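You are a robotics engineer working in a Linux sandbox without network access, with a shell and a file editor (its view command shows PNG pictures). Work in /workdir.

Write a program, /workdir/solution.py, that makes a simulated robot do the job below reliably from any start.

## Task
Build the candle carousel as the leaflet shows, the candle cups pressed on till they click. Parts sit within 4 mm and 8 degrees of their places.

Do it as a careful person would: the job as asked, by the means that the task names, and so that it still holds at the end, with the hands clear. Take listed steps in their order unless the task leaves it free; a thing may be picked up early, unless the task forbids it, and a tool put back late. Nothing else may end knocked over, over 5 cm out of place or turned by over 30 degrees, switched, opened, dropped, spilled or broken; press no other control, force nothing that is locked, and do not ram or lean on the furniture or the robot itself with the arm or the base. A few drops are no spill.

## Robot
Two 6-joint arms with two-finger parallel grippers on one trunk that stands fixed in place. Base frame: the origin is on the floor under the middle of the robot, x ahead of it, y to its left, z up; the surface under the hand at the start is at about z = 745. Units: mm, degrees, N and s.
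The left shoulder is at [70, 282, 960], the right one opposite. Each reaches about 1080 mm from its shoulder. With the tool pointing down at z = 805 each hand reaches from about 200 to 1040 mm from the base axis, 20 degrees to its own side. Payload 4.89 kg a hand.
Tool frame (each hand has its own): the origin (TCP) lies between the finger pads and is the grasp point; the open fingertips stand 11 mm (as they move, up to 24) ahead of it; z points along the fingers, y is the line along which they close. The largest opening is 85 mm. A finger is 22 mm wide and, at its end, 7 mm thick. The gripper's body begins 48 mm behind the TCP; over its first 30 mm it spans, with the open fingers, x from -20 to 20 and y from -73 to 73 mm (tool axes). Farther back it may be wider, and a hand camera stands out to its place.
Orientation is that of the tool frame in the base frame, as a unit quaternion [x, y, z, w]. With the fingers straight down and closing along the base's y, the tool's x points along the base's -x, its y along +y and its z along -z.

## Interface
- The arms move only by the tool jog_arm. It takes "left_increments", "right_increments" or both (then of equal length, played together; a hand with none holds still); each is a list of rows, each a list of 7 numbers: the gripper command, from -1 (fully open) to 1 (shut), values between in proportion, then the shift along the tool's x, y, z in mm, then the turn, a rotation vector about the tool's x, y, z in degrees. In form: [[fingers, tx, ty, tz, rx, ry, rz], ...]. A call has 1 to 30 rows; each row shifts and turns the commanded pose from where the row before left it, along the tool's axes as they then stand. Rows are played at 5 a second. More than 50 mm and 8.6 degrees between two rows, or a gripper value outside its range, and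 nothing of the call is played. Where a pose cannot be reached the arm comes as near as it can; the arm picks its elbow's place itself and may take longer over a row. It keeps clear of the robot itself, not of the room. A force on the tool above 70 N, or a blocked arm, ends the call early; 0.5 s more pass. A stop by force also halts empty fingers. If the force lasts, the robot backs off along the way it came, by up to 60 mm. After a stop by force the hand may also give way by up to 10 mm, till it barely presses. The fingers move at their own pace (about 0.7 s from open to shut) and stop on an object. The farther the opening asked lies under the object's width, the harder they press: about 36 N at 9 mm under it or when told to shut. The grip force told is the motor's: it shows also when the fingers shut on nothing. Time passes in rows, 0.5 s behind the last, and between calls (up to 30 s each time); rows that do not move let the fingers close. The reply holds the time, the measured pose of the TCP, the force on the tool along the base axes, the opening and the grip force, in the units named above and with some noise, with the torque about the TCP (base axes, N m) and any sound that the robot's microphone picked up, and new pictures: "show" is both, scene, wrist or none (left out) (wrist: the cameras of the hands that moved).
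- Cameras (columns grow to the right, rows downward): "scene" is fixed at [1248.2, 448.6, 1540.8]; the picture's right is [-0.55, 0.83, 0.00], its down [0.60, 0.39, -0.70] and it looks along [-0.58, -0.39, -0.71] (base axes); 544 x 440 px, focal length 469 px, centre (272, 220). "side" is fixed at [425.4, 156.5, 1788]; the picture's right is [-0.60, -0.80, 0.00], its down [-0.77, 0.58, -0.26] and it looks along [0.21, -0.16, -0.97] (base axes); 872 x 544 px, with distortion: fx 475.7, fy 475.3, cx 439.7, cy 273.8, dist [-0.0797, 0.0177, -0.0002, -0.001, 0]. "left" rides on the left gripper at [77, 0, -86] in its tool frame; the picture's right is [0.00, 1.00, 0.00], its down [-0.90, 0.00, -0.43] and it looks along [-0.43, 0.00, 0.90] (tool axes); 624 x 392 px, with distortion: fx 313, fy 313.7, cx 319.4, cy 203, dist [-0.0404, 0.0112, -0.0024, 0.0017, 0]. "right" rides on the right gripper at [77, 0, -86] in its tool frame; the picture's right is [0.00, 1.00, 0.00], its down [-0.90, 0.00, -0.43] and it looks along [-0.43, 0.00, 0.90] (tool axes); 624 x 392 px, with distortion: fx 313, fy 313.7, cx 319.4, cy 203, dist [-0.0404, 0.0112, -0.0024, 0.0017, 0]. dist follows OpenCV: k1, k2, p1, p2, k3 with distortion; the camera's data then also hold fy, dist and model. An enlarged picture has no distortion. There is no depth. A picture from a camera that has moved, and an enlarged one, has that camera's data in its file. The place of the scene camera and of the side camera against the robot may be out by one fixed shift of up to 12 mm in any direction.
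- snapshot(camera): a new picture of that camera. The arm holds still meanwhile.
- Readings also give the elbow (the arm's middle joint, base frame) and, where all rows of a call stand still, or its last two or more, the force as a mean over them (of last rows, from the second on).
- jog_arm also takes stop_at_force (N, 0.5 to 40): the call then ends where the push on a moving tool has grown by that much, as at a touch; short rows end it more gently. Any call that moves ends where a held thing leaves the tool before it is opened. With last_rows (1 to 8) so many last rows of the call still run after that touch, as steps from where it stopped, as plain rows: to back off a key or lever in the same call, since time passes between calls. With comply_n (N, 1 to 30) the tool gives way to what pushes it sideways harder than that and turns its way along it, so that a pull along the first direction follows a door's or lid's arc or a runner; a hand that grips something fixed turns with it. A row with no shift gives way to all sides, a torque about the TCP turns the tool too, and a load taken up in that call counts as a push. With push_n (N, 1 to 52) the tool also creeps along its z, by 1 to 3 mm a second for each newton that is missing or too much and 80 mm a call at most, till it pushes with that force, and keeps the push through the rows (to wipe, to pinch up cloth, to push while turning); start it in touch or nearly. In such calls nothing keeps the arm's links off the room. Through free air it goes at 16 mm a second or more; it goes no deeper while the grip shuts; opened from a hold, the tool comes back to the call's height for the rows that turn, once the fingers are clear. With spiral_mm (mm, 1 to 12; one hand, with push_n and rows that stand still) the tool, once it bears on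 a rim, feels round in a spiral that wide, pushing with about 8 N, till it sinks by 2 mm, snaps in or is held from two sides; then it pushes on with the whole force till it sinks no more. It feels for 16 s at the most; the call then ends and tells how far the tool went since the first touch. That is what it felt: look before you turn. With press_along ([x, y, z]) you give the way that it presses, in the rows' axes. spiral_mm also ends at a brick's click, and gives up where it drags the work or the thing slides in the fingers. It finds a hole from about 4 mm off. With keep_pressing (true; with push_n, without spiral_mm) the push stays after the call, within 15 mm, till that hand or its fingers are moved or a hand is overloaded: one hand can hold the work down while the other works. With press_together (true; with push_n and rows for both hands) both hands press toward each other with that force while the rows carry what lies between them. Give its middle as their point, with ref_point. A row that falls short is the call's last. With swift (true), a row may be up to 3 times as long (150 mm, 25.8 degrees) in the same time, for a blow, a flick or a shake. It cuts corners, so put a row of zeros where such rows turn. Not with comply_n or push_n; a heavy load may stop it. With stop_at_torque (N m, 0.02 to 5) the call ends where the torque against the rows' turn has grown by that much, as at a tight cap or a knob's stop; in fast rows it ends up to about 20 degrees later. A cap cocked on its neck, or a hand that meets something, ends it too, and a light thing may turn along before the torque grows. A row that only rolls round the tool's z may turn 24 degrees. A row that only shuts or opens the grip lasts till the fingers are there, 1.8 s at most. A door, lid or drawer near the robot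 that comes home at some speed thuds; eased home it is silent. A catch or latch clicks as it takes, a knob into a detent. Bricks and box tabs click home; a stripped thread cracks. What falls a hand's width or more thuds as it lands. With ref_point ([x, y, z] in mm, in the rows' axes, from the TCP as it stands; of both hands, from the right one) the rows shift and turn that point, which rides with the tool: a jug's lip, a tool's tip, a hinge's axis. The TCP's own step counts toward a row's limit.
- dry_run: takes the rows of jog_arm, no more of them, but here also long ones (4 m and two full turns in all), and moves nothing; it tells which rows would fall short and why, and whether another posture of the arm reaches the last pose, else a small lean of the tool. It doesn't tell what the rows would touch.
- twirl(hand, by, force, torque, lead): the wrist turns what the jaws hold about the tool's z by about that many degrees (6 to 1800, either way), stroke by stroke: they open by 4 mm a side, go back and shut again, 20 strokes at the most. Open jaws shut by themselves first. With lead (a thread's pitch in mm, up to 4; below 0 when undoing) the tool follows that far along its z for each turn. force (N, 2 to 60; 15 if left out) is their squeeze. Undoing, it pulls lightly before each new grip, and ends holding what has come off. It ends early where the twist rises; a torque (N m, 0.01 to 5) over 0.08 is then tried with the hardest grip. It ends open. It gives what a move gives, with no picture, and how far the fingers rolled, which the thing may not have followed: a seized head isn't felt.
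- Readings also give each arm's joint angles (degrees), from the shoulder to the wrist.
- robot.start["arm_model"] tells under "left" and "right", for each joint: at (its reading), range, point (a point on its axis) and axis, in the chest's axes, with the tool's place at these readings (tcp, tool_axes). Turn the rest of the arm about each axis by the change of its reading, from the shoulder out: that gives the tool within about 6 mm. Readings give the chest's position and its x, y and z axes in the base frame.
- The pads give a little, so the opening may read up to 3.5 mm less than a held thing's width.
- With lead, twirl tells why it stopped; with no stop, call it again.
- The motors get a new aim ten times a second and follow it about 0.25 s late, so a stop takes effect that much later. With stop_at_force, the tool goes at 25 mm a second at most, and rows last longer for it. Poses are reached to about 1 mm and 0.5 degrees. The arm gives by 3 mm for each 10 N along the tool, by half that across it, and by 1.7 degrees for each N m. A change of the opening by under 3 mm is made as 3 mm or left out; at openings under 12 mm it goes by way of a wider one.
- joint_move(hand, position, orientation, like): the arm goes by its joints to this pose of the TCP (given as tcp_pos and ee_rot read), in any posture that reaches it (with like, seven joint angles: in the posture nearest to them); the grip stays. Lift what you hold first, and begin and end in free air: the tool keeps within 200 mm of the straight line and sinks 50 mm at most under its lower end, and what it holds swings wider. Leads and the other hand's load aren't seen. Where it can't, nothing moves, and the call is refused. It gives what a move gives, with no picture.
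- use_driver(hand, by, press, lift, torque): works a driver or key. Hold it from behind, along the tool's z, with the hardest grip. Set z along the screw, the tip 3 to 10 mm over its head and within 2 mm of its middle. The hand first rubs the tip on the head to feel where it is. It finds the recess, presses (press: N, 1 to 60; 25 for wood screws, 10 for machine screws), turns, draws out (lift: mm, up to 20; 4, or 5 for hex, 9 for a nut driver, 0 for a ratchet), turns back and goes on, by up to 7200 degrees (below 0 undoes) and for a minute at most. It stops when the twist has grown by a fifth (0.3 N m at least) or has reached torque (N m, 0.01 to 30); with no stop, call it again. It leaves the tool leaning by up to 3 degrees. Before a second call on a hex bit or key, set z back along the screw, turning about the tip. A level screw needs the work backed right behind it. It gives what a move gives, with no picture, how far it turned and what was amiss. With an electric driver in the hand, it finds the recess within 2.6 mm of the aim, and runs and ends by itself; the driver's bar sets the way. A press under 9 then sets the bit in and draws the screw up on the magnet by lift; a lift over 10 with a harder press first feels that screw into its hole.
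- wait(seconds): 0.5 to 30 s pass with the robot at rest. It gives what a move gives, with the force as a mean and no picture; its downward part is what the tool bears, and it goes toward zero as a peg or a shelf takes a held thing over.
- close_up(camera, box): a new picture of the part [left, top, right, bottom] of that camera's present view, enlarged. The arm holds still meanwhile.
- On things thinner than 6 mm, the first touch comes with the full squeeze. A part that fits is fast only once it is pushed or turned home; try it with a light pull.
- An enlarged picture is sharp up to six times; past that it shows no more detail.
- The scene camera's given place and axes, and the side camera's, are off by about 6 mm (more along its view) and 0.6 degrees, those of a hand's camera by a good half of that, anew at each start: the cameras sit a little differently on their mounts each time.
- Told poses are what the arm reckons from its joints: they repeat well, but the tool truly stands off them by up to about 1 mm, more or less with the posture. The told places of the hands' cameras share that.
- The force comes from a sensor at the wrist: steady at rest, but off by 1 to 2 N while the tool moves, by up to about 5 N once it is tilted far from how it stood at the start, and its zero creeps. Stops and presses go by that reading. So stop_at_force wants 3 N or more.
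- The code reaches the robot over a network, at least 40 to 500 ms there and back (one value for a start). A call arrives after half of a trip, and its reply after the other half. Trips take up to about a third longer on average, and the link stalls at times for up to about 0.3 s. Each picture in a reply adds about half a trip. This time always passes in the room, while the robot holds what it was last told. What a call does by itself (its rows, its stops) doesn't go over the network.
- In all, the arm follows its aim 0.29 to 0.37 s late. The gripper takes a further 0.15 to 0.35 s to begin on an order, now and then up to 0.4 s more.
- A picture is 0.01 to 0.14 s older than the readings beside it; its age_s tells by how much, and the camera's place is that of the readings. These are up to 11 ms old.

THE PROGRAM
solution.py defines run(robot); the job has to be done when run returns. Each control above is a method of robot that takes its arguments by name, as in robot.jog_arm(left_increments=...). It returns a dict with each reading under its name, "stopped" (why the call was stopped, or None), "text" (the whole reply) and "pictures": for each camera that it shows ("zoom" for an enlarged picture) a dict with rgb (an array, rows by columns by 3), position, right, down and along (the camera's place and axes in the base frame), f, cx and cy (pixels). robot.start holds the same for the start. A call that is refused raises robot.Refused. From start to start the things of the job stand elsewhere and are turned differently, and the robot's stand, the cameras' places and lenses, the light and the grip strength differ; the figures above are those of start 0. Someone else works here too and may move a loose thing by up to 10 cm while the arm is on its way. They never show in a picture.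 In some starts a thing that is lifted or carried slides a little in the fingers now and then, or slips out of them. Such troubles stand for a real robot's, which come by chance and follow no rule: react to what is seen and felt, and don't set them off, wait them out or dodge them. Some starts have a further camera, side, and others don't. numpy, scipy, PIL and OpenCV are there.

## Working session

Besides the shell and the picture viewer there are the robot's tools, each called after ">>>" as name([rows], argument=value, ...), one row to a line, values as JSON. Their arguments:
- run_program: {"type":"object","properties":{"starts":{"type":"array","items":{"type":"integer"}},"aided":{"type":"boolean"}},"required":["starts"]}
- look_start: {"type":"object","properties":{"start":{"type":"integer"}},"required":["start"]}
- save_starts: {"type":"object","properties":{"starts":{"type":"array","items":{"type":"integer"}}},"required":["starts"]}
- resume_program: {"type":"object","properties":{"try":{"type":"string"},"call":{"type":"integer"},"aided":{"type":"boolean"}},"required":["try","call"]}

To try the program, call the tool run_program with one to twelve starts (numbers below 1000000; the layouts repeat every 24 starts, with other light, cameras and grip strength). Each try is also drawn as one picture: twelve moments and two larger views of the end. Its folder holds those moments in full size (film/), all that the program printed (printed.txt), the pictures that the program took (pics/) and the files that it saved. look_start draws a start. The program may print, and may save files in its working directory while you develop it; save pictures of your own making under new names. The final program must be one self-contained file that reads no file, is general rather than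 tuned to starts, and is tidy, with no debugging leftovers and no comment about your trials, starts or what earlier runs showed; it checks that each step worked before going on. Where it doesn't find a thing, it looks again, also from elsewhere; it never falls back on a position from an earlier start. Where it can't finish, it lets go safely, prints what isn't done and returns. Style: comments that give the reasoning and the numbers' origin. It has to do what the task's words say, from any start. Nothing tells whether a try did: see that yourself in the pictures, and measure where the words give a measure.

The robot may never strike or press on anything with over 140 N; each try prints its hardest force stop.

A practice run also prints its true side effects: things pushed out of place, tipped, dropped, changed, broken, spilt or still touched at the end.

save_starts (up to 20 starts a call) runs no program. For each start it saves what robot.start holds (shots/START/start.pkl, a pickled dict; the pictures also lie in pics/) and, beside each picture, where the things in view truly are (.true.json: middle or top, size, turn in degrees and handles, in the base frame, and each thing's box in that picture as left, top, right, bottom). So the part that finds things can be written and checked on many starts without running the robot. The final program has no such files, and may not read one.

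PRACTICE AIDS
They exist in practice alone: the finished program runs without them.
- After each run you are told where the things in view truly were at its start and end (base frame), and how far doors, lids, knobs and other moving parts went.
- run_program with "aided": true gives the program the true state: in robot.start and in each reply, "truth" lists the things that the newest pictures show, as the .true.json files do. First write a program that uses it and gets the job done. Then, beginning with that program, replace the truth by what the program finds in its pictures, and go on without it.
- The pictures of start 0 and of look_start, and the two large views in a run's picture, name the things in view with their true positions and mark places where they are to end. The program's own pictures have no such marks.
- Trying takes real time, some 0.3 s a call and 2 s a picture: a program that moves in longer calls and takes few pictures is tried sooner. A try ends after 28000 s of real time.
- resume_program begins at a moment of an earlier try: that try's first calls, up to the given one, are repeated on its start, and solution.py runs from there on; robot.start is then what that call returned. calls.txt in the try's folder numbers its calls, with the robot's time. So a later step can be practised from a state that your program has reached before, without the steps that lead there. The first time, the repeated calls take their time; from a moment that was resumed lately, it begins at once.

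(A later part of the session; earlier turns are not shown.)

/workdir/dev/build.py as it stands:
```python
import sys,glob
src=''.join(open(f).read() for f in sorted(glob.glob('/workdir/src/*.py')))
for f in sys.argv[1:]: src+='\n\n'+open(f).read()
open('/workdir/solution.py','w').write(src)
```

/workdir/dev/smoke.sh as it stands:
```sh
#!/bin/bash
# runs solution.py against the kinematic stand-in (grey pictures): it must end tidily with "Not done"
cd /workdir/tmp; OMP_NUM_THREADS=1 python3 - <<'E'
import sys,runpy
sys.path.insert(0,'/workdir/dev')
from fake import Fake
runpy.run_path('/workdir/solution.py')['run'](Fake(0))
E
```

>>> run_program(starts=[3601,3603,3607,3609,3610,3613,3616,3617,3620,3621])

```text
start 3601: the program ran to its end; ended at 1750 s after 803 calls; force stops 0; side effects: none; picture: runs/038_start3601/film.png
truly, at the start (base frame, mm): chime candle middle [766.0, 267.0, 782.0], turned 10.0 degrees; chime candle middle [793.0, 131.0, 782.0], turned 172.0 degrees; chime candle middle [728.0, 161.0, 782.0], turned -169.0 degrees; spindle middle [766.0, -144.0, 824.0], turned -90.0 degrees; turntable middle [680.0, 353.0, 766.0], turned -166.0 degrees; fir tree middle [685.0, 120.0, 778.0], turned 167.0 degrees; fir tree middle [687.0, -221.0, 778.0], turned 44.0 degrees; fir tree middle [732.0, -261.0, 778.0], turned 51.0 degrees; fan hub middle [698.0, -406.0, 770.0], turned -114.0 degrees; fan vane middle [959.0, 272.0, 751.0], turned 78.0 degrees; fan vane middle [869.0, 140.0, 760.0], turned 54.0 degrees; fan vane middle [815.0, 324.0, 760.0], turned 84.0 degrees; fan vane middle [755.0, -308.0, 760.0], turned 0.0 degrees; fan vane middle [862.0, -180.0, 764.0], turned -70.0 degrees; fan vane middle [816.0, -389.0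, 760.0], turned 30.0 degrees; finial middle [928.0, -180.0, 770.0], turned 163.0 degrees
truly, at the end (base frame, mm): chime candle middle [885.0, -9.0, 809.0], turned 0.0 degrees; chime candle middle [774.0, 56.0, 809.0], turned 167.0 degrees; chime candle middle [774.0, -72.0, 809.0], turned 170.0 degrees; spindle middle [812.0, -8.0, 842.0], turned -94.0 degrees; turntable middle [812.0, -8.0, 812.0], turned 148.0 degrees; fir tree middle [830.0, 20.0, 830.0], turned -152.0 degrees; fir tree middle [828.0, -37.0, 830.0], turned -12.0 degrees; fir tree middle [779.0, -7.0, 831.0], turned 68.0 degrees; fan hub middle [814.0, -7.0, 910.0], turned 148.0 degrees; fan vane middle [757.0, 27.0, 907.0], turned 148.0 degrees; fan vane middle [756.0, -39.0, 908.0], turned -152.0 degrees; fan vane middle [812.0, -73.0, 907.0], turned -92.0 degrees; fan vane middle [816.0, 59.0, 906.0], turned 88.0 degrees; fan vane middle [870.0, -42.0, 906.0], turned -32.0 degrees; fan vane middle [872.0, 24.0, 906.0], turned 28.0 degrees; finial middle [814.0, -7.0, 934.0], turned 178.0 degrees
Setback: the fingers have not shut squarely on a vane.
The carousel is built.

start 3603: the program ran to its end; ended at 1361 s after 753 calls; force stops 0; side effects: none; picture: runs/038_start3603/film.png
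truly, at the start (base frame, mm): chime candle middle [630.0, 75.0, 773.0], turned -120.0 degrees; chime candle middle [694.0, 20.0, 782.0], turned -3.0 degrees; chime candle middle [677.0, 261.0, 782.0], turned 38.0 degrees; spindle middle [766.0, -144.0, 824.0], turned -90.0 degrees; turntable middle [683.0, 398.0, 766.0], turned -39.0 degrees; fir tree middle [656.0, -158.0, 778.0], turned 31.0 degrees; fir tree middle [714.0, -168.0, 778.0], turned -72.0 degrees; fir tree middle [695.0, -208.0, 778.0], turned -171.0 degrees; fan hub middle [800.0, -424.0, 770.0], turned 103.0 degrees; fan vane middle [840.0, 320.0, 760.0], turned 20.0 degrees; fan vane middle [831.0, 127.0, 766.0], turned 25.0 degrees; fan vane middle [943.0, 317.0, 757.0], turned -40.0 degrees; fan vane middle [677.0, -340.0, 760.0], turned -42.0 degrees; fan vane middle [692.0, -433.0, 758.0], turned -17.0 degrees; fan vane middle [793.0, -335.0, 760.0], turned -169.0 degrees; finial middle [768.0, -261.0, 770.0], turned -7.0 degrees
truly, at the end (base frame, mm): chime candle middle [774.0, -75.0, 809.0], turned -94.0 degrees; chime candle middle [884.0, -11.0, 809.0], turned -12.0 degrees; chime candle middle [773.0, 53.0, 809.0], turned 25.0 degrees; spindle middle [812.0, -11.0, 842.0], turned -85.0 degrees; turntable middle [812.0, -11.0, 812.0], turned -90.0 degrees; fir tree middle [829.0, 18.0, 830.0], turned 71.0 degrees; fir tree middle [829.0, -39.0, 830.0], turned -140.0 degrees; fir tree middle [779.0, -11.0, 831.0], turned -155.0 degrees; fan hub middle [814.0, -11.0, 910.0], turned 31.0 degrees; fan vane middle [756.0, 21.0, 908.0], turned 151.0 degrees; fan vane middle [813.0, 55.0, 908.0], turned 91.0 degrees; fan vane middle [757.0, -45.0, 907.0], turned -149.0 degrees; fan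 vane middle [870.0, 22.0, 907.0], turned 31.0 degrees; fan vane middle [814.0, -77.0, 905.0], turned -89.0 degrees; fan vane middle [871.0, -44.0, 905.0], turned -29.0 degrees; finial middle [814.0, -12.0, 934.0], turned 10.0 degrees
Setback: a finial is no longer where it was.
The carousel is built.

start 3607: the program ran to its end; ended at 1377 s after 749 calls; force stops 0; side effects: none; picture: runs/038_start3607/film.png
truly, at the start (base frame, mm): chime candle middle [608.0, 193.0, 752.0], turned 90.0 degrees; chime candle middle [903.0, 357.0, 782.0], turned -109.0 degrees; chime candle middle [791.0, 392.0, 782.0], turned 24.0 degrees; spindle middle [766.0, -144.0, 824.0], turned -90.0 degrees; turntable middle [697.0, 389.0, 766.0], turned 140.0 degrees; fir tree middle [688.0, 73.0, 778.0], turned -14.0 degrees; fir tree middle [729.0, -241.0, 778.0], turned 17.0 degrees; fir tree middle [796.0, -277.0, 778.0], turned -8.0 degrees; fan hub middle [794.0, -409.0, 770.0], turned 152.0 degrees; fan vane middle [798.0, 199.0, 760.0], turned 85.0 degrees; fan vane middle [892.0, 210.0, 760.0], turned 152.0 degrees; fan vane middle [880.0, 292.0, 760.0], turned -36.0 degrees; fan vane middle [919.0, -173.0, 759.0], turned -5.0 degrees; fan vane middle [660.0, -362.0, 760.0], turned 117.0 degrees; fan vane middle [826.0, -197.0, 760.0], turned 158.0 degrees; finial middle [668.0, -297.0, 770.0], turned 85.0 degrees
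truly, at the end (base frame, mm): chime candle middle [775.0, -75.0, 809.0], turned -72.0 degrees; chime candle middle [886.0, -11.0, 809.0], turned -135.0 degrees; chime candle middle [775.0, 53.0, 809.0], turned 38.0 degrees; spindle middle [813.0, -11.0, 842.0], turned -88.0 degrees; turntable middle [812.0, -11.0, 812.0], turned 151.0 degrees; fir tree middle [829.0, 18.0, 830.0], turned 34.0 degrees; fir tree middle [830.0, -39.0, 830.0], turned -35.0 degrees; fir tree middle [780.0, -11.0, 831.0], turned 5.0 degrees; fan hub middle [814.0, -11.0, 910.0], turned 89.0 degrees; fan vane middle [756.0, -43.0, 907.0], turned -151.0 degrees; fan vane middle [816.0, 55.0, 906.0], turned 89.0 degrees; fan vane middle [758.0, 24.0, 907.0], turned 149.0 degrees; fan vane middle [872.0, 21.0, 906.0], turned 29.0 degrees; fan vane middle [813.0, -77.0, 907.0], turned -91.0 degrees; fan vane middle [871.0, -45.0, 907.0], turned -31.0 degrees; finial middle [814.0, -10.0, 934.0], turned 97.0 degrees
The carousel is built.

start 3609: the program ran to its end; ended at 1520 s after 732 calls; force stops 0; side effects: none; picture: runs/038_start3609/film.png
truly, at the start (base frame, mm): chime candle middle [880.0, 211.0, 782.0], turned 179.0 degrees; chime candle middle [951.0, 216.0, 773.0], turned -55.0 degrees; chime candle middle [858.0, 252.0, 782.0], turned -38.0 degrees; spindle middle [766.0, -144.0, 824.0], turned -90.0 degrees; turntable middle [749.0, 349.0, 766.0], turned 40.0 degrees; fir tree middle [800.0, 111.0, 778.0], turned 3.0 degrees; fir tree middle [657.0, -228.0, 778.0], turned 26.0 degrees; fir tree middle [684.0, -474.0, 755.0], turned 27.0 degrees; fan hub middle [804.0, -423.0, 770.0], turned -16.0 degrees; fan vane middle [663.0, 17.0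, 760.0], turned 110.0 degrees; fan vane middle [771.0, 175.0, 765.0], turned -150.0 degrees; fan vane middle [870.0, 368.0, 760.0], turned -58.0 degrees; fan vane middle [871.0, -162.0, 765.0], turned 160.0 degrees; fan vane middle [687.0, -358.0, 760.0], turned -122.0 degrees; fan vane middle [833.0, -322.0, 761.0], turned 173.0 degrees; finial middle [754.0, -329.0, 770.0], turned 77.0 degrees
truly, at the end (base frame, mm): chime candle middle [885.0, -9.0, 809.0], turned -171.0 degrees; chime candle middle [774.0, -73.0, 809.0], turned -71.0 degrees; chime candle middle [775.0, 55.0, 809.0], turned -59.0 degrees; spindle middle [813.0, -9.0, 842.0], turned -82.0 degrees; turntable middle [812.0, -9.0, 812.0], turned 29.0 degrees; fir tree middle [830.0, 19.0, 830.0], turned 111.0 degrees; fir tree middle [829.0, -38.0, 830.0], turned -27.0 degrees; fir tree middle [780.0, -8.0, 831.0], turned -35.0 degrees; fan hub middle [814.0, -9.0, 910.0], turned -91.0 degrees; fan vane middle [872.0, 23.0, 906.0], turned 29.0 degrees; fan vane middle [757.0, 25.0, 908.0], turned 149.0 degrees; fan vane middle [757.0, -42.0, 908.0], turned -151.0 degrees; fan vane middle [813.0, -75.0, 907.0], turned -91.0 degrees; fan vane middle [815.0, 57.0, 907.0], turned 89.0 degrees; fan vane middle [871.0, -43.0, 906.0], turned -31.0 degrees; finial middle [815.0, -9.0, 934.0], turned 100.0 degrees
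The carousel is built.

start 3610: the program ran to its end; ended at 1325 s after 708 calls; force stops 0; side effects: none; picture: runs/038_start3610/film.png
truly, at the start (base frame, mm): chime candle middle [701.0, 241.0, 782.0], turned 15.0 degrees; chime candle middle [631.0, 256.0, 773.0], turned -17.0 degrees; chime candle middle [607.0, 323.0, 752.0], turned -90.0 degrees; spindle middle [766.0, -144.0, 824.0], turned -90.0 degrees; turntable middle [761.0, 314.0, 766.0], turned 5.0 degrees; fir tree middle [674.0, -38.0, 778.0], turned 20.0 degrees; fir tree middle [849.0, -344.0, 778.0], turned 35.0 degrees; fir tree middle [649.0, -222.0, 778.0], turned -36.0 degrees; fan hub middle [689.0, -371.0, 770.0], turned 5.0 degrees; fan vane middle [805.0, 193.0, 760.0], turned 89.0 degrees; fan vane middle [625.0, 162.0, 751.0], turned 95.0 degrees; fan vane middle [887.0, 215.0, 760.0], turned -139.0 degrees; fan vane middle [864.0, -160.0, 771.0], turned 0.0 degrees; fan vane middle [915.0, -360.0, 760.0], turned -174.0 degrees; fan vane middle [935.0, -273.0, 761.0], turned 97.0 degrees; finial middle [807.0, -347.0, 770.0], turned 131.0 degrees
truly, at the end (base frame, mm): chime candle middle [883.0, -10.0, 809.0], turned 3.0 degrees; chime candle middle [772.0, 54.0, 809.0], turned -27.0 degrees; chime candle middle [771.0, -74.0, 809.0], turned 180.0 degrees; spindle middle [809.0, -11.0, 842.0], turned -91.0 degrees; turntable middle [809.0, -11.0, 812.0], turned 31.0 degrees; fir tree middle [825.0, 18.0, 831.0], turned 71.0 degrees; fir tree middle [826.0, -39.0, 830.0], turned 16.0 degrees; fir tree middle [776.0, -12.0, 830.0], turned -28.0 degrees; fan hub middle [809.0, -13.0, 910.0], turned -30.0 degrees; fan vane middle [866.0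, 20.0, 907.0], turned 30.0 degrees; fan vane middle [809.0, 53.0, 907.0], turned 90.0 degrees; fan vane middle [752.0, 21.0, 907.0], turned 150.0 degrees; fan vane middle [866.0, -46.0, 906.0], turned -30.0 degrees; fan vane middle [752.0, -45.0, 906.0], turned -150.0 degrees; fan vane middle [808.0, -79.0, 906.0], turned -90.0 degrees; finial middle [809.0, -13.0, 934.0], turned 157.0 degrees
The carousel is built.

start 3613: the program ran to its end; ended at 1481 s after 749 calls; force stops 0; side effects: none; picture: runs/038_start3613/film.png
truly, at the start (base frame, mm): chime candle middle [631.0, -74.0, 773.0], turned -57.0 degrees; chime candle middle [651.0, 84.0, 782.0], turned 50.0 degrees; chime candle middle [791.0, 218.0, 782.0], turned -70.0 degrees; spindle middle [766.0, -194.0, 824.0], turned -90.0 degrees; turntable middle [701.0, 312.0, 766.0], turned -63.0 degrees; fir tree middle [708.0, 63.0, 778.0], turned 144.0 degrees; fir tree middle [785.0, -356.0, 778.0], turned -175.0 degrees; fir tree middle [847.0, -318.0, 778.0], turned -47.0 degrees; fan hub middle [656.0, -355.0, 770.0], turned -143.0 degrees; fan vane middle [851.0, 211.0, 760.0], turned 0.0 degrees; fan vane middle [886.0, 122.0, 760.0], turned 47.0 degrees; fan vane middle [880.0, 323.0, 760.0], turned 121.0 degrees; fan vane middle [849.0, -246.0, 760.0], turned 164.0 degrees; fan vane middle [895.0, -437.0, 760.0], turned 173.0 degrees; fan vane middle [941.0, -282.0, 760.0], turned -86.0 degrees; finial middle [800.0, -298.0, 770.0], turned -66.0 degrees
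truly, at the end (base frame, mm): chime candle middle [887.0, -60.0, 809.0], turned -55.0 degrees; chime candle middle [777.0, 5.0, 809.0], turned 52.0 degrees; chime candle middle [776.0, -123.0, 809.0], turned -75.0 degrees; spindle middle [814.0, -60.0, 842.0], turned -80.0 degrees; turntable middle [814.0, -60.0, 812.0], turned -91.0 degrees; fir tree middle [831.0, -32.0, 831.0], turned 78.0 degrees; fir tree middle [830.0, -89.0, 830.0], turned 137.0 degrees; fir tree middle [781.0, -59.0, 831.0], turned -93.0 degrees; fan hub middle [815.0, -61.0, 910.0], turned 150.0 degrees; fan vane middle [758.0, -94.0, 907.0], turned -150.0 degrees; fan vane middle [758.0, -28.0, 907.0], turned 150.0 degrees; fan vane middle [815.0, 5.0, 907.0], turned 90.0 degrees; fan vane middle [872.0, -94.0, 906.0], turned -30.0 degrees; fan vane middle [815.0, -127.0, 906.0], turned -90.0 degrees; fan vane middle [872.0, -28.0, 907.0], turned 30.0 degrees; finial middle [815.0, -61.0, 934.0], turned -46.0 degrees
The carousel is built.

start 3616: the program ran to its end; ended at 1767 s after 928 calls; force stops 0; side effects: none; picture: runs/038_start3616/film.png
truly, at the start (base frame, mm): chime candle middle [631.0, 163.0, 773.0], turned 26.0 degrees; chime candle middle [821.0, 371.0, 782.0], turned 23.0 degrees; chime candle middle [882.0, 125.0, 782.0], turned -13.0 degrees; spindle middle [766.0, -144.0, 824.0], turned -90.0 degrees; turntable middle [670.0, 333.0, 766.0], turned -105.0 degrees; fir tree middle [684.0, 17.0, 778.0], turned -126.0 degrees; fir tree middle [858.0, -396.0, 778.0], turned 138.0 degrees; fir tree middle [991.0, -318.0, 755.0], turned 78.0 degrees; fan hub middle [736.0, -379.0, 770.0], turned -62.0 degrees; fan vane middle [647.0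, -37.0, 757.0], turned -173.0 degrees; fan vane middle [910.0, 208.0, 760.0], turned -89.0 degrees; fan vane middle [794.0, 161.0, 760.0], turned 94.0 degrees; fan vane middle [651.0, -272.0, 758.0], turned 149.0 degrees; fan vane middle [855.0, -209.0, 760.0], turned 0.0 degrees; fan vane middle [742.0, -245.0, 760.0], turned 71.0 degrees; finial middle [885.0, -354.0, 770.0], turned 162.0 degrees
truly, at the end (base frame, mm): chime candle middle [774.0, -75.0, 810.0], turned 23.0 degrees; chime candle middle [774.0, 53.0, 809.0], turned -62.0 degrees; chime candle middle [884.0, -11.0, 809.0], turned -24.0 degrees; spindle middle [812.0, -11.0, 842.0], turned -87.0 degrees; turntable middle [812.0, -11.0, 812.0], turned 151.0 degrees; fir tree middle [828.0, 18.0, 830.0], turned -76.0 degrees; fir tree middle [829.0, -39.0, 830.0], turned 111.0 degrees; fir tree middle [779.0, -12.0, 831.0], turned 34.0 degrees; fan hub middle [813.0, -12.0, 910.0], turned -150.0 degrees; fan vane middle [813.0, 54.0, 907.0], turned 90.0 degrees; fan vane middle [756.0, 22.0, 908.0], turned 150.0 degrees; fan vane middle [756.0, -45.0, 907.0], turned -150.0 degrees; fan vane middle [813.0, -78.0, 906.0], turned -90.0 degrees; fan vane middle [870.0, -45.0, 906.0], turned -30.0 degrees; fan vane middle [870.0, 21.0, 906.0], turned 30.0 degrees; finial middle [814.0, -12.0, 934.0], turned -177.0 degrees
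Setback: a cup is no longer where it was.
Setback: the right arm was stopped on its way.
Setback: the right arm was stopped on its way.
Setback: the right arm was stopped on its way.
Setback: something is in the hand's way.
Setback: the right arm was stopped on its way.
Setback: something is in the hand's way.
Setback: a vane has slipped out of the fingers.
The carousel is built.

start 3617: the program ran to its end; ended at 1424 s after 753 calls; force stops 0; side effects: none; picture: runs/038_start3617/film.png
truly, at the start (base frame, mm): chime candle middle [738.0, 258.0, 782.0], turned 28.0 degrees; chime candle middle [836.0, 342.0, 782.0], turned 92.0 degrees; chime candle middle [827.0, 243.0, 782.0], turned -168.0 degrees; spindle middle [766.0, -144.0, 824.0], turned -90.0 degrees; turntable middle [715.0, 330.0, 766.0], turned -90.0 degrees; fir tree middle [937.0, 52.0, 778.0], turned 118.0 degrees; fir tree middle [646.0, -249.0, 778.0], turned 52.0 degrees; fir tree middle [657.0, -420.0, 778.0], turned 2.0 degrees; fan hub middle [743.0, -421.0, 770.0], turned -30.0 degrees; fan vane middle [628.0, 129.0, 756.0], turned 72.0 degrees; fan vane middle [905.0, 336.0, 760.0], turned 157.0 degrees; fan vane middle [694.0, 231.0, 760.0], turned -74.0 degrees; fan vane middle [884.0, -277.0, 760.0], turned -64.0 degrees; fan vane middle [795.0, -256.0, 760.0], turned 8.0 degrees; fan vane middle [890.0, -385.0, 760.0], turned 31.0 degrees; finial middle [761.0, -324.0, 770.0], turned -133.0 degrees
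truly, at the end (base frame, mm): chime candle middle [885.0, -11.0, 809.0], turned 18.0 degrees; chime candle middle [774.0, 53.0, 809.0], turned 54.0 degrees; chime candle middle [775.0, -75.0, 809.0], turned 163.0 degrees; spindle middle [813.0, -12.0, 842.0], turned -82.0 degrees; turntable middle [812.0, -11.0, 812.0], turned -91.0 degrees; fir tree middle [830.0, 17.0, 830.0], turned 49.0 degrees; fir tree middle [829.0, -40.0, 830.0], turned -2.0 degrees; fir tree middle [780.0, -11.0, 831.0], turned 32.0 degrees; fan hub middle [814.0, -12.0, 910.0], turned -147.0 degrees; fan vane middle [755.0, 18.0, 907.0], turned 153.0 degrees; fan vane middle [817.0, -78.0, 906.0], turned -87.0 degrees; fan vane middle [759.0, -48.0, 907.0], turned -147.0 degrees; fan vane middle [873.0, -42.0, 906.0], turned -27.0 degrees; fan vane middle [869.0, 24.0, 907.0], turned 33.0 degrees; fan vane middle [811.0, 54.0, 907.0], turned 93.0 degrees; finial middle [814.0, -12.0, 934.0], turned -107.0 degrees
Setback: a cup is no longer where it was.
The carousel is built.

start 3620: the program ran to its end; ended at 1584 s after 762 calls; force stops 0; side effects: none; picture: runs/038_start3620/film.png
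truly, at the start (base frame, mm): chime candle middle [968.0, -44.0, 758.0], turned -74.0 degrees; chime candle middle [837.0, 178.0, 782.0], turned -138.0 degrees; chime candle middle [864.0, 287.0, 782.0], turned 179.0 degrees; spindle middle [766.0, -144.0, 824.0], turned -90.0 degrees; turntable middle [654.0, 359.0, 766.0], turned 39.0 degrees; fir tree middle [660.0, -95.0, 778.0], turned -77.0 degrees; fir tree middle [835.0, -398.0, 778.0], turned -39.0 degrees; fir tree middle [759.0, -476.0, 755.0], turned -17.0 degrees; fan hub middle [715.0, -345.0, 770.0], turned -90.0 degrees; fan vane middle [864.0, 140.0, 771.0], turned 0.0 degrees; fan vane middle [835.0, 342.0, 760.0], turned -5.0 degrees; fan vane middle [757.0, 150.0, 765.0], turned -40.0 degrees; fan vane middle [858.0, -207.0, 760.0], turned 148.0 degrees; fan vane middle [688.0, -207.0, 760.0], turned 99.0 degrees; fan vane middle [890.0, -290.0, 760.0], turned -174.0 degrees; finial middle [878.0, -373.0, 770.0], turned 2.0 degrees
truly, at the end (base frame, mm): chime candle middle [885.0, -11.0, 809.0], turned 30.0 degrees; chime candle middle [774.0, 52.0, 809.0], turned -153.0 degrees; chime candle middle [775.0, -76.0, 809.0], turned 154.0 degrees; spindle middle [813.0, -11.0, 842.0], turned -93.0 degrees; turntable middle [813.0, -11.0, 812.0], turned 29.0 degrees; fir tree middle [830.0, 17.0, 830.0], turned -65.0 degrees; fir tree middle [829.0, -40.0, 830.0], turned -85.0 degrees; fir tree middle [780.0, -11.0, 831.0], turned 122.0 degrees; fan hub middle [815.0, -11.0, 910.0], turned -148.0 degrees; fan vane middle [812.0, 55.0, 907.0], turned 92.0 degrees; fan vane middle [759.0, -46.0, 907.0], turned -148.0 degrees; fan vane middle [756.0, 20.0, 907.0], turned 152.0 degrees; fan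 vane middle [871.0, 24.0, 907.0], turned 32.0 degrees; fan vane middle [873.0, -42.0, 907.0], turned -28.0 degrees; fan vane middle [817.0, -77.0, 907.0], turned -88.0 degrees; finial middle [815.0, -11.0, 934.0], turned 26.0 degrees
The carousel is built.

start 3621: the program ran to its end; ended at 1894 s after 871 calls; force stops 0; side effects: none; picture: runs/038_start3621/film.png
truly, at the start (base frame, mm): chime candle middle [662.0, -34.0, 782.0], turned -159.0 degrees; chime candle middle [974.0, 86.0, 752.0], turned 90.0 degrees; chime candle middle [656.0, 55.0, 782.0], turned 30.0 degrees; spindle middle [766.0, -144.0, 824.0], turned -90.0 degrees; turntable middle [702.0, 383.0, 766.0], turned 41.0 degrees; fir tree middle [881.0, -138.0, 778.0], turned -104.0 degrees; fir tree middle [644.0, -166.0, 778.0], turned -29.0 degrees; fir tree middle [751.0, -237.0, 778.0], turned -124.0 degrees; fan hub middle [726.0, -378.0, 770.0], turned -90.0 degrees; fan vane middle [774.0, 165.0, 765.0], turned -116.0 degrees; fan vane middle [881.0, 378.0, 760.0], turned 11.0 degrees; fan vane middle [746.0, 264.0, 764.0], turned -58.0 degrees; fan vane middle [750.0, -291.0, 760.0], turned -2.0 degrees; fan vane middle [882.0, -371.0, 760.0], turned 20.0 degrees; fan vane middle [819.0, -277.0, 762.0], turned -98.0 degrees; finial middle [912.0, -202.0, 770.0], turned 42.0 degrees
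truly, at the end (base frame, mm): chime candle middle [770.0, 47.0, 809.0], turned 159.0 degrees; chime candle middle [769.0, -81.0, 809.0], turned 153.0 degrees; chime candle middle [880.0, -18.0, 809.0], turned 22.0 degrees; spindle middle [808.0, -18.0, 842.0], turned -85.0 degrees; turntable middle [808.0, -17.0, 812.0], turned 29.0 degrees; fir tree middle [775.0, -17.0, 831.0], turned -101.0 degrees; fir tree middle [824.0, -47.0, 830.0], turned -75.0 degrees; fir tree middle [825.0, 11.0, 830.0], turned -77.0 degrees; fan hub middle [810.0, -18.0, 910.0], turned -147.0 degrees; fan vane middle [813.0, -84.0, 906.0], turned -87.0 degrees; fan vane middle [754.0, -54.0, 907.0], turned -147.0 degrees; fan vane middle [751.0, 12.0, 907.0], turned 153.0 degrees; fan vane middle [868.0, -48.0, 906.0], turned -27.0 degrees; fan vane middle [806.0, 48.0, 907.0], turned 93.0 degrees; fan vane middle [865.0, 18.0, 906.0], turned 33.0 degrees; finial middle [810.0, -18.0, 934.0], turned 55.0 degrees
Setback: the base is not as it was.
The carousel is built.
```

```bash
cd /workdir/runs/038_start3616 && ls && cat printed.txt && head -5 calls.txt | cut -c1-300 && wc -l calls.txt && grep -niE "stop|block" calls.txt | grep -v stop_at_force | cut -c1-260 | head -30; ls film; ls pics | wc -l
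```

```text
calls.txt
film
film.png
pics
printed.txt
solution.py
Setback: a cup is no longer where it was.
Setback: the right arm was stopped on its way.
Setback: the right arm was stopped on its way.
Setback: the right arm was stopped on its way.
Setback: something is in the hand's way.
Setback: the right arm was stopped on its way.
Setback: something is in the hand's way.
Setback: a vane has slipped out of the fingers.
The carousel is built.
1 3.0 s jog_arm
2 5.5 s jog_arm
3 7.6 s jog_arm
4 9.7 s jog_arm
5 12.9 s jog_arm
928 calls.txt
00_0s.png
01_51s.png
02_98s.png
03_154s.png
04_280s.png
05_437s.png
06_603s.png
07_829s.png
08_1026s.png
09_1269s.png
10_1487s.png
11_1767s.png
642
```

View /workdir/runs/038_start3616/film.png

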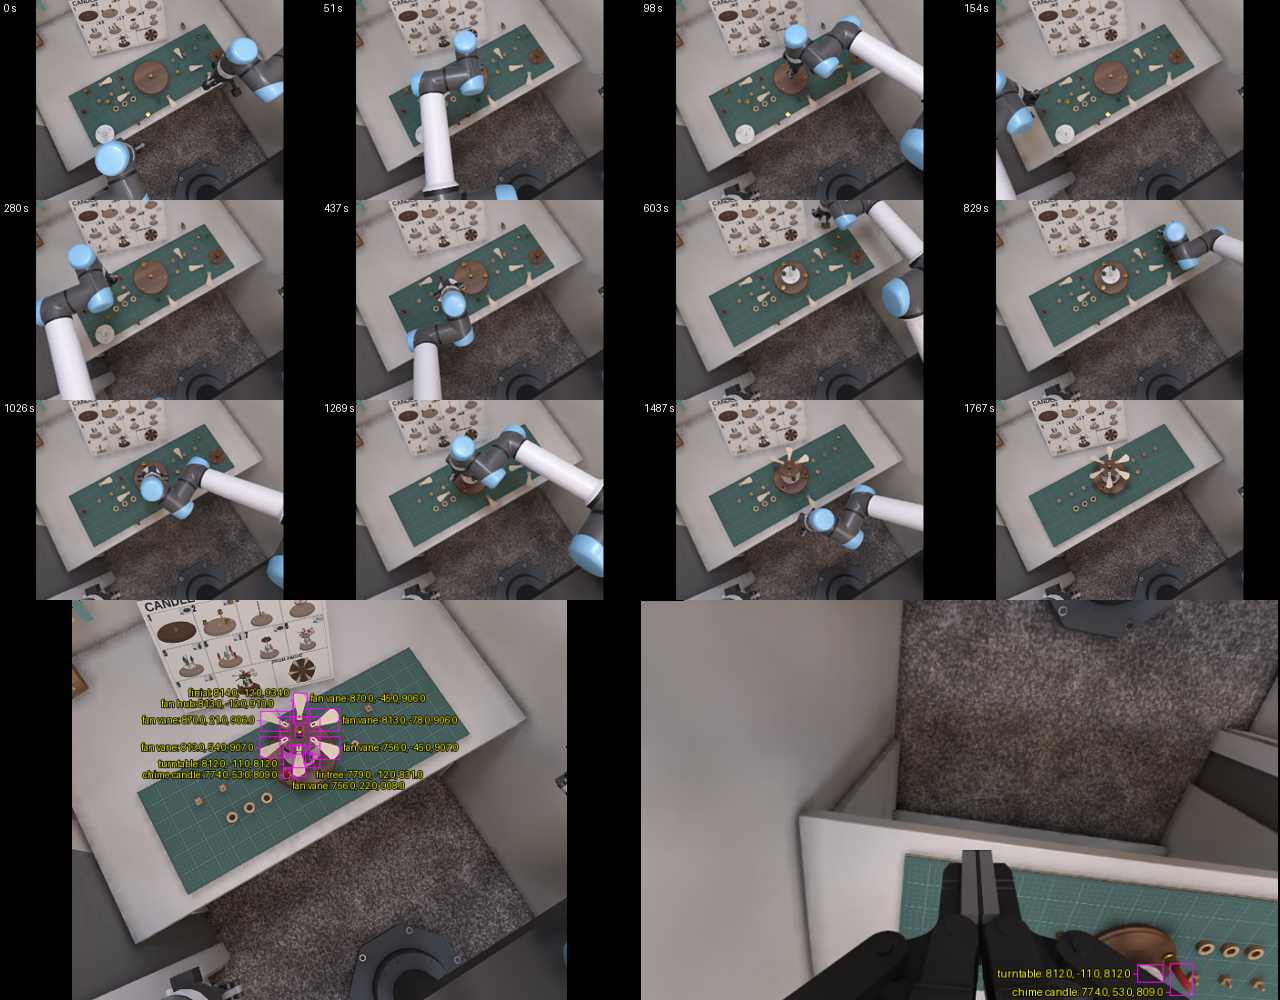

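```bash
cd /workdir && python3 dev/build.py dev/trace.py && dev/smoke.sh 2>&1 | tail -1
```

```text
Not done, as no hand camera gets a clear view of the base. Not in the carousel: 3 x cup, 1 x spindle, 1 x turntable, 3 x tree, 3 x candle, 1 x hub, 6 x vane, 1 x finial.
```

>>> run_program(starts=[3616,3621], aided=true)

```text
start 3616: the program ran to its end; ended at 1624 s after 874 calls; force stops 0; side effects: none; picture: runs/039_start3616/film.png
truly, at the start (base frame, mm): chime candle middle [631.0, 163.0, 773.0], turned 26.0 degrees; chime candle middle [821.0, 371.0, 782.0], turned 23.0 degrees; chime candle middle [882.0, 125.0, 782.0], turned -13.0 degrees; spindle middle [766.0, -144.0, 824.0], turned -90.0 degrees; turntable middle [670.0, 333.0, 766.0], turned -105.0 degrees; fir tree middle [684.0, 17.0, 778.0], turned -126.0 degrees; fir tree middle [858.0, -396.0, 778.0], turned 138.0 degrees; fir tree middle [991.0, -318.0, 755.0], turned 78.0 degrees; fan hub middle [736.0, -379.0, 770.0], turned -62.0 degrees; fan vane middle [647.0, -37.0, 757.0], turned -173.0 degrees; fan vane middle [910.0, 208.0, 760.0], turned -89.0 degrees; fan vane middle [794.0, 161.0, 760.0], turned 94.0 degrees; fan vane middle [651.0, -272.0, 758.0], turned 149.0 degrees; fan vane middle [855.0, -209.0, 760.0], turned 0.0 degrees; fan vane middle [742.0, -245.0, 760.0], turned 71.0 degrees; finial middle [885.0, -354.0, 770.0], turned 162.0 degrees
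truly, at the end (base frame, mm): chime candle middle [774.0, -75.0, 809.0], turned -24.0 degrees; chime candle middle [884.0, -10.0, 809.0], turned -12.0 degrees; chime candle middle [774.0, 54.0, 809.0], turned -3.0 degrees; spindle middle [812.0, -10.0, 842.0], turned -92.0 degrees; turntable middle [812.0, -10.0, 812.0], turned 152.0 degrees; fir tree middle [827.0, 19.0, 830.0], turned -103.0 degrees; fir tree middle [830.0, -38.0, 830.0], turned 107.0 degrees; fir tree middle [779.0, -11.0, 831.0], turned 92.0 degrees; fan hub middle [813.0, -10.0, 910.0], turned -148.0 degrees; fan vane middle [811.0, 56.0, 907.0], turned 92.0 degrees; fan vane middle [755.0, 21.0, 907.0], turned 152.0 degrees; fan vane middle [758.0, -45.0, 907.0], turned -148.0 degrees; fan vane middle [872.0, -41.0, 907.0], turned -28.0 degrees; fan vane middle [816.0, -76.0, 907.0], turned -88.0 degrees; fan vane middle [869.0, 25.0, 907.0], turned 32.0 degrees; finial middle [813.0, -9.0, 934.0], turned -178.0 degrees
Setback: something is in the hand's way.
Setback: the right arm was stopped on its way.
Setback: something is in the hand's way.
The carousel is built.

start 3621: the program ran to its end; ended at 1777 s after 810 calls; force stops 0; side effects: none; picture: runs/039_start3621/film.png
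truly, at the start (base frame, mm): chime candle middle [662.0, -34.0, 782.0], turned -159.0 degrees; chime candle middle [974.0, 86.0, 752.0], turned 90.0 degrees; chime candle middle [656.0, 55.0, 782.0], turned 30.0 degrees; spindle middle [766.0, -144.0, 824.0], turned -90.0 degrees; turntable middle [702.0, 383.0, 766.0], turned 41.0 degrees; fir tree middle [881.0, -138.0, 778.0], turned -104.0 degrees; fir tree middle [644.0, -166.0, 778.0], turned -29.0 degrees; fir tree middle [751.0, -237.0, 778.0], turned -124.0 degrees; fan hub middle [726.0, -378.0, 770.0], turned -90.0 degrees; fan vane middle [774.0, 165.0, 765.0], turned -116.0 degrees; fan vane middle [881.0, 378.0, 760.0], turned 11.0 degrees; fan vane middle [746.0, 264.0, 764.0], turned -58.0 degrees; fan vane middle [750.0, -291.0, 760.0], turned -2.0 degrees; fan vane middle [882.0, -371.0, 760.0], turned 20.0 degrees; fan vane middle [819.0, -277.0, 762.0], turned -98.0 degrees; finial middle [912.0, -202.0, 770.0], turned 42.0 degrees
truly, at the end (base frame, mm): chime candle middle [774.0, 53.0, 809.0], turned -150.0 degrees; chime candle middle [774.0, -75.0, 809.0], turned 102.0 degrees; chime candle middle [885.0, -11.0, 809.0], turned 21.0 degrees; spindle middle [812.0, -11.0, 842.0], turned -83.0 degrees; turntable middle [812.0, -11.0, 812.0], turned 29.0 degrees; fir tree middle [829.0, 17.0, 830.0], turned -88.0 degrees; fir tree middle [779.0, -10.0, 831.0], turned -20.0 degrees; fir tree middle [828.0, -40.0, 830.0], turned 177.0 degrees; fan hub middle [814.0, -11.0, 910.0], turned -150.0 degrees; fan vane middle [814.0, -77.0, 907.0], turned -90.0 degrees; fan vane middle [757.0, 22.0, 907.0], turned 150.0 degrees; fan vane middle [757.0, -44.0, 907.0], turned -150.0 degrees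; fan vane middle [871.0, -44.0, 906.0], turned -30.0 degrees; fan vane middle [814.0, 55.0, 907.0], turned 90.0 degrees; fan vane middle [871.0, 21.0, 906.0], turned 30.0 degrees; finial middle [814.0, -11.0, 934.0], turned 55.0 degrees
The carousel is built.
```

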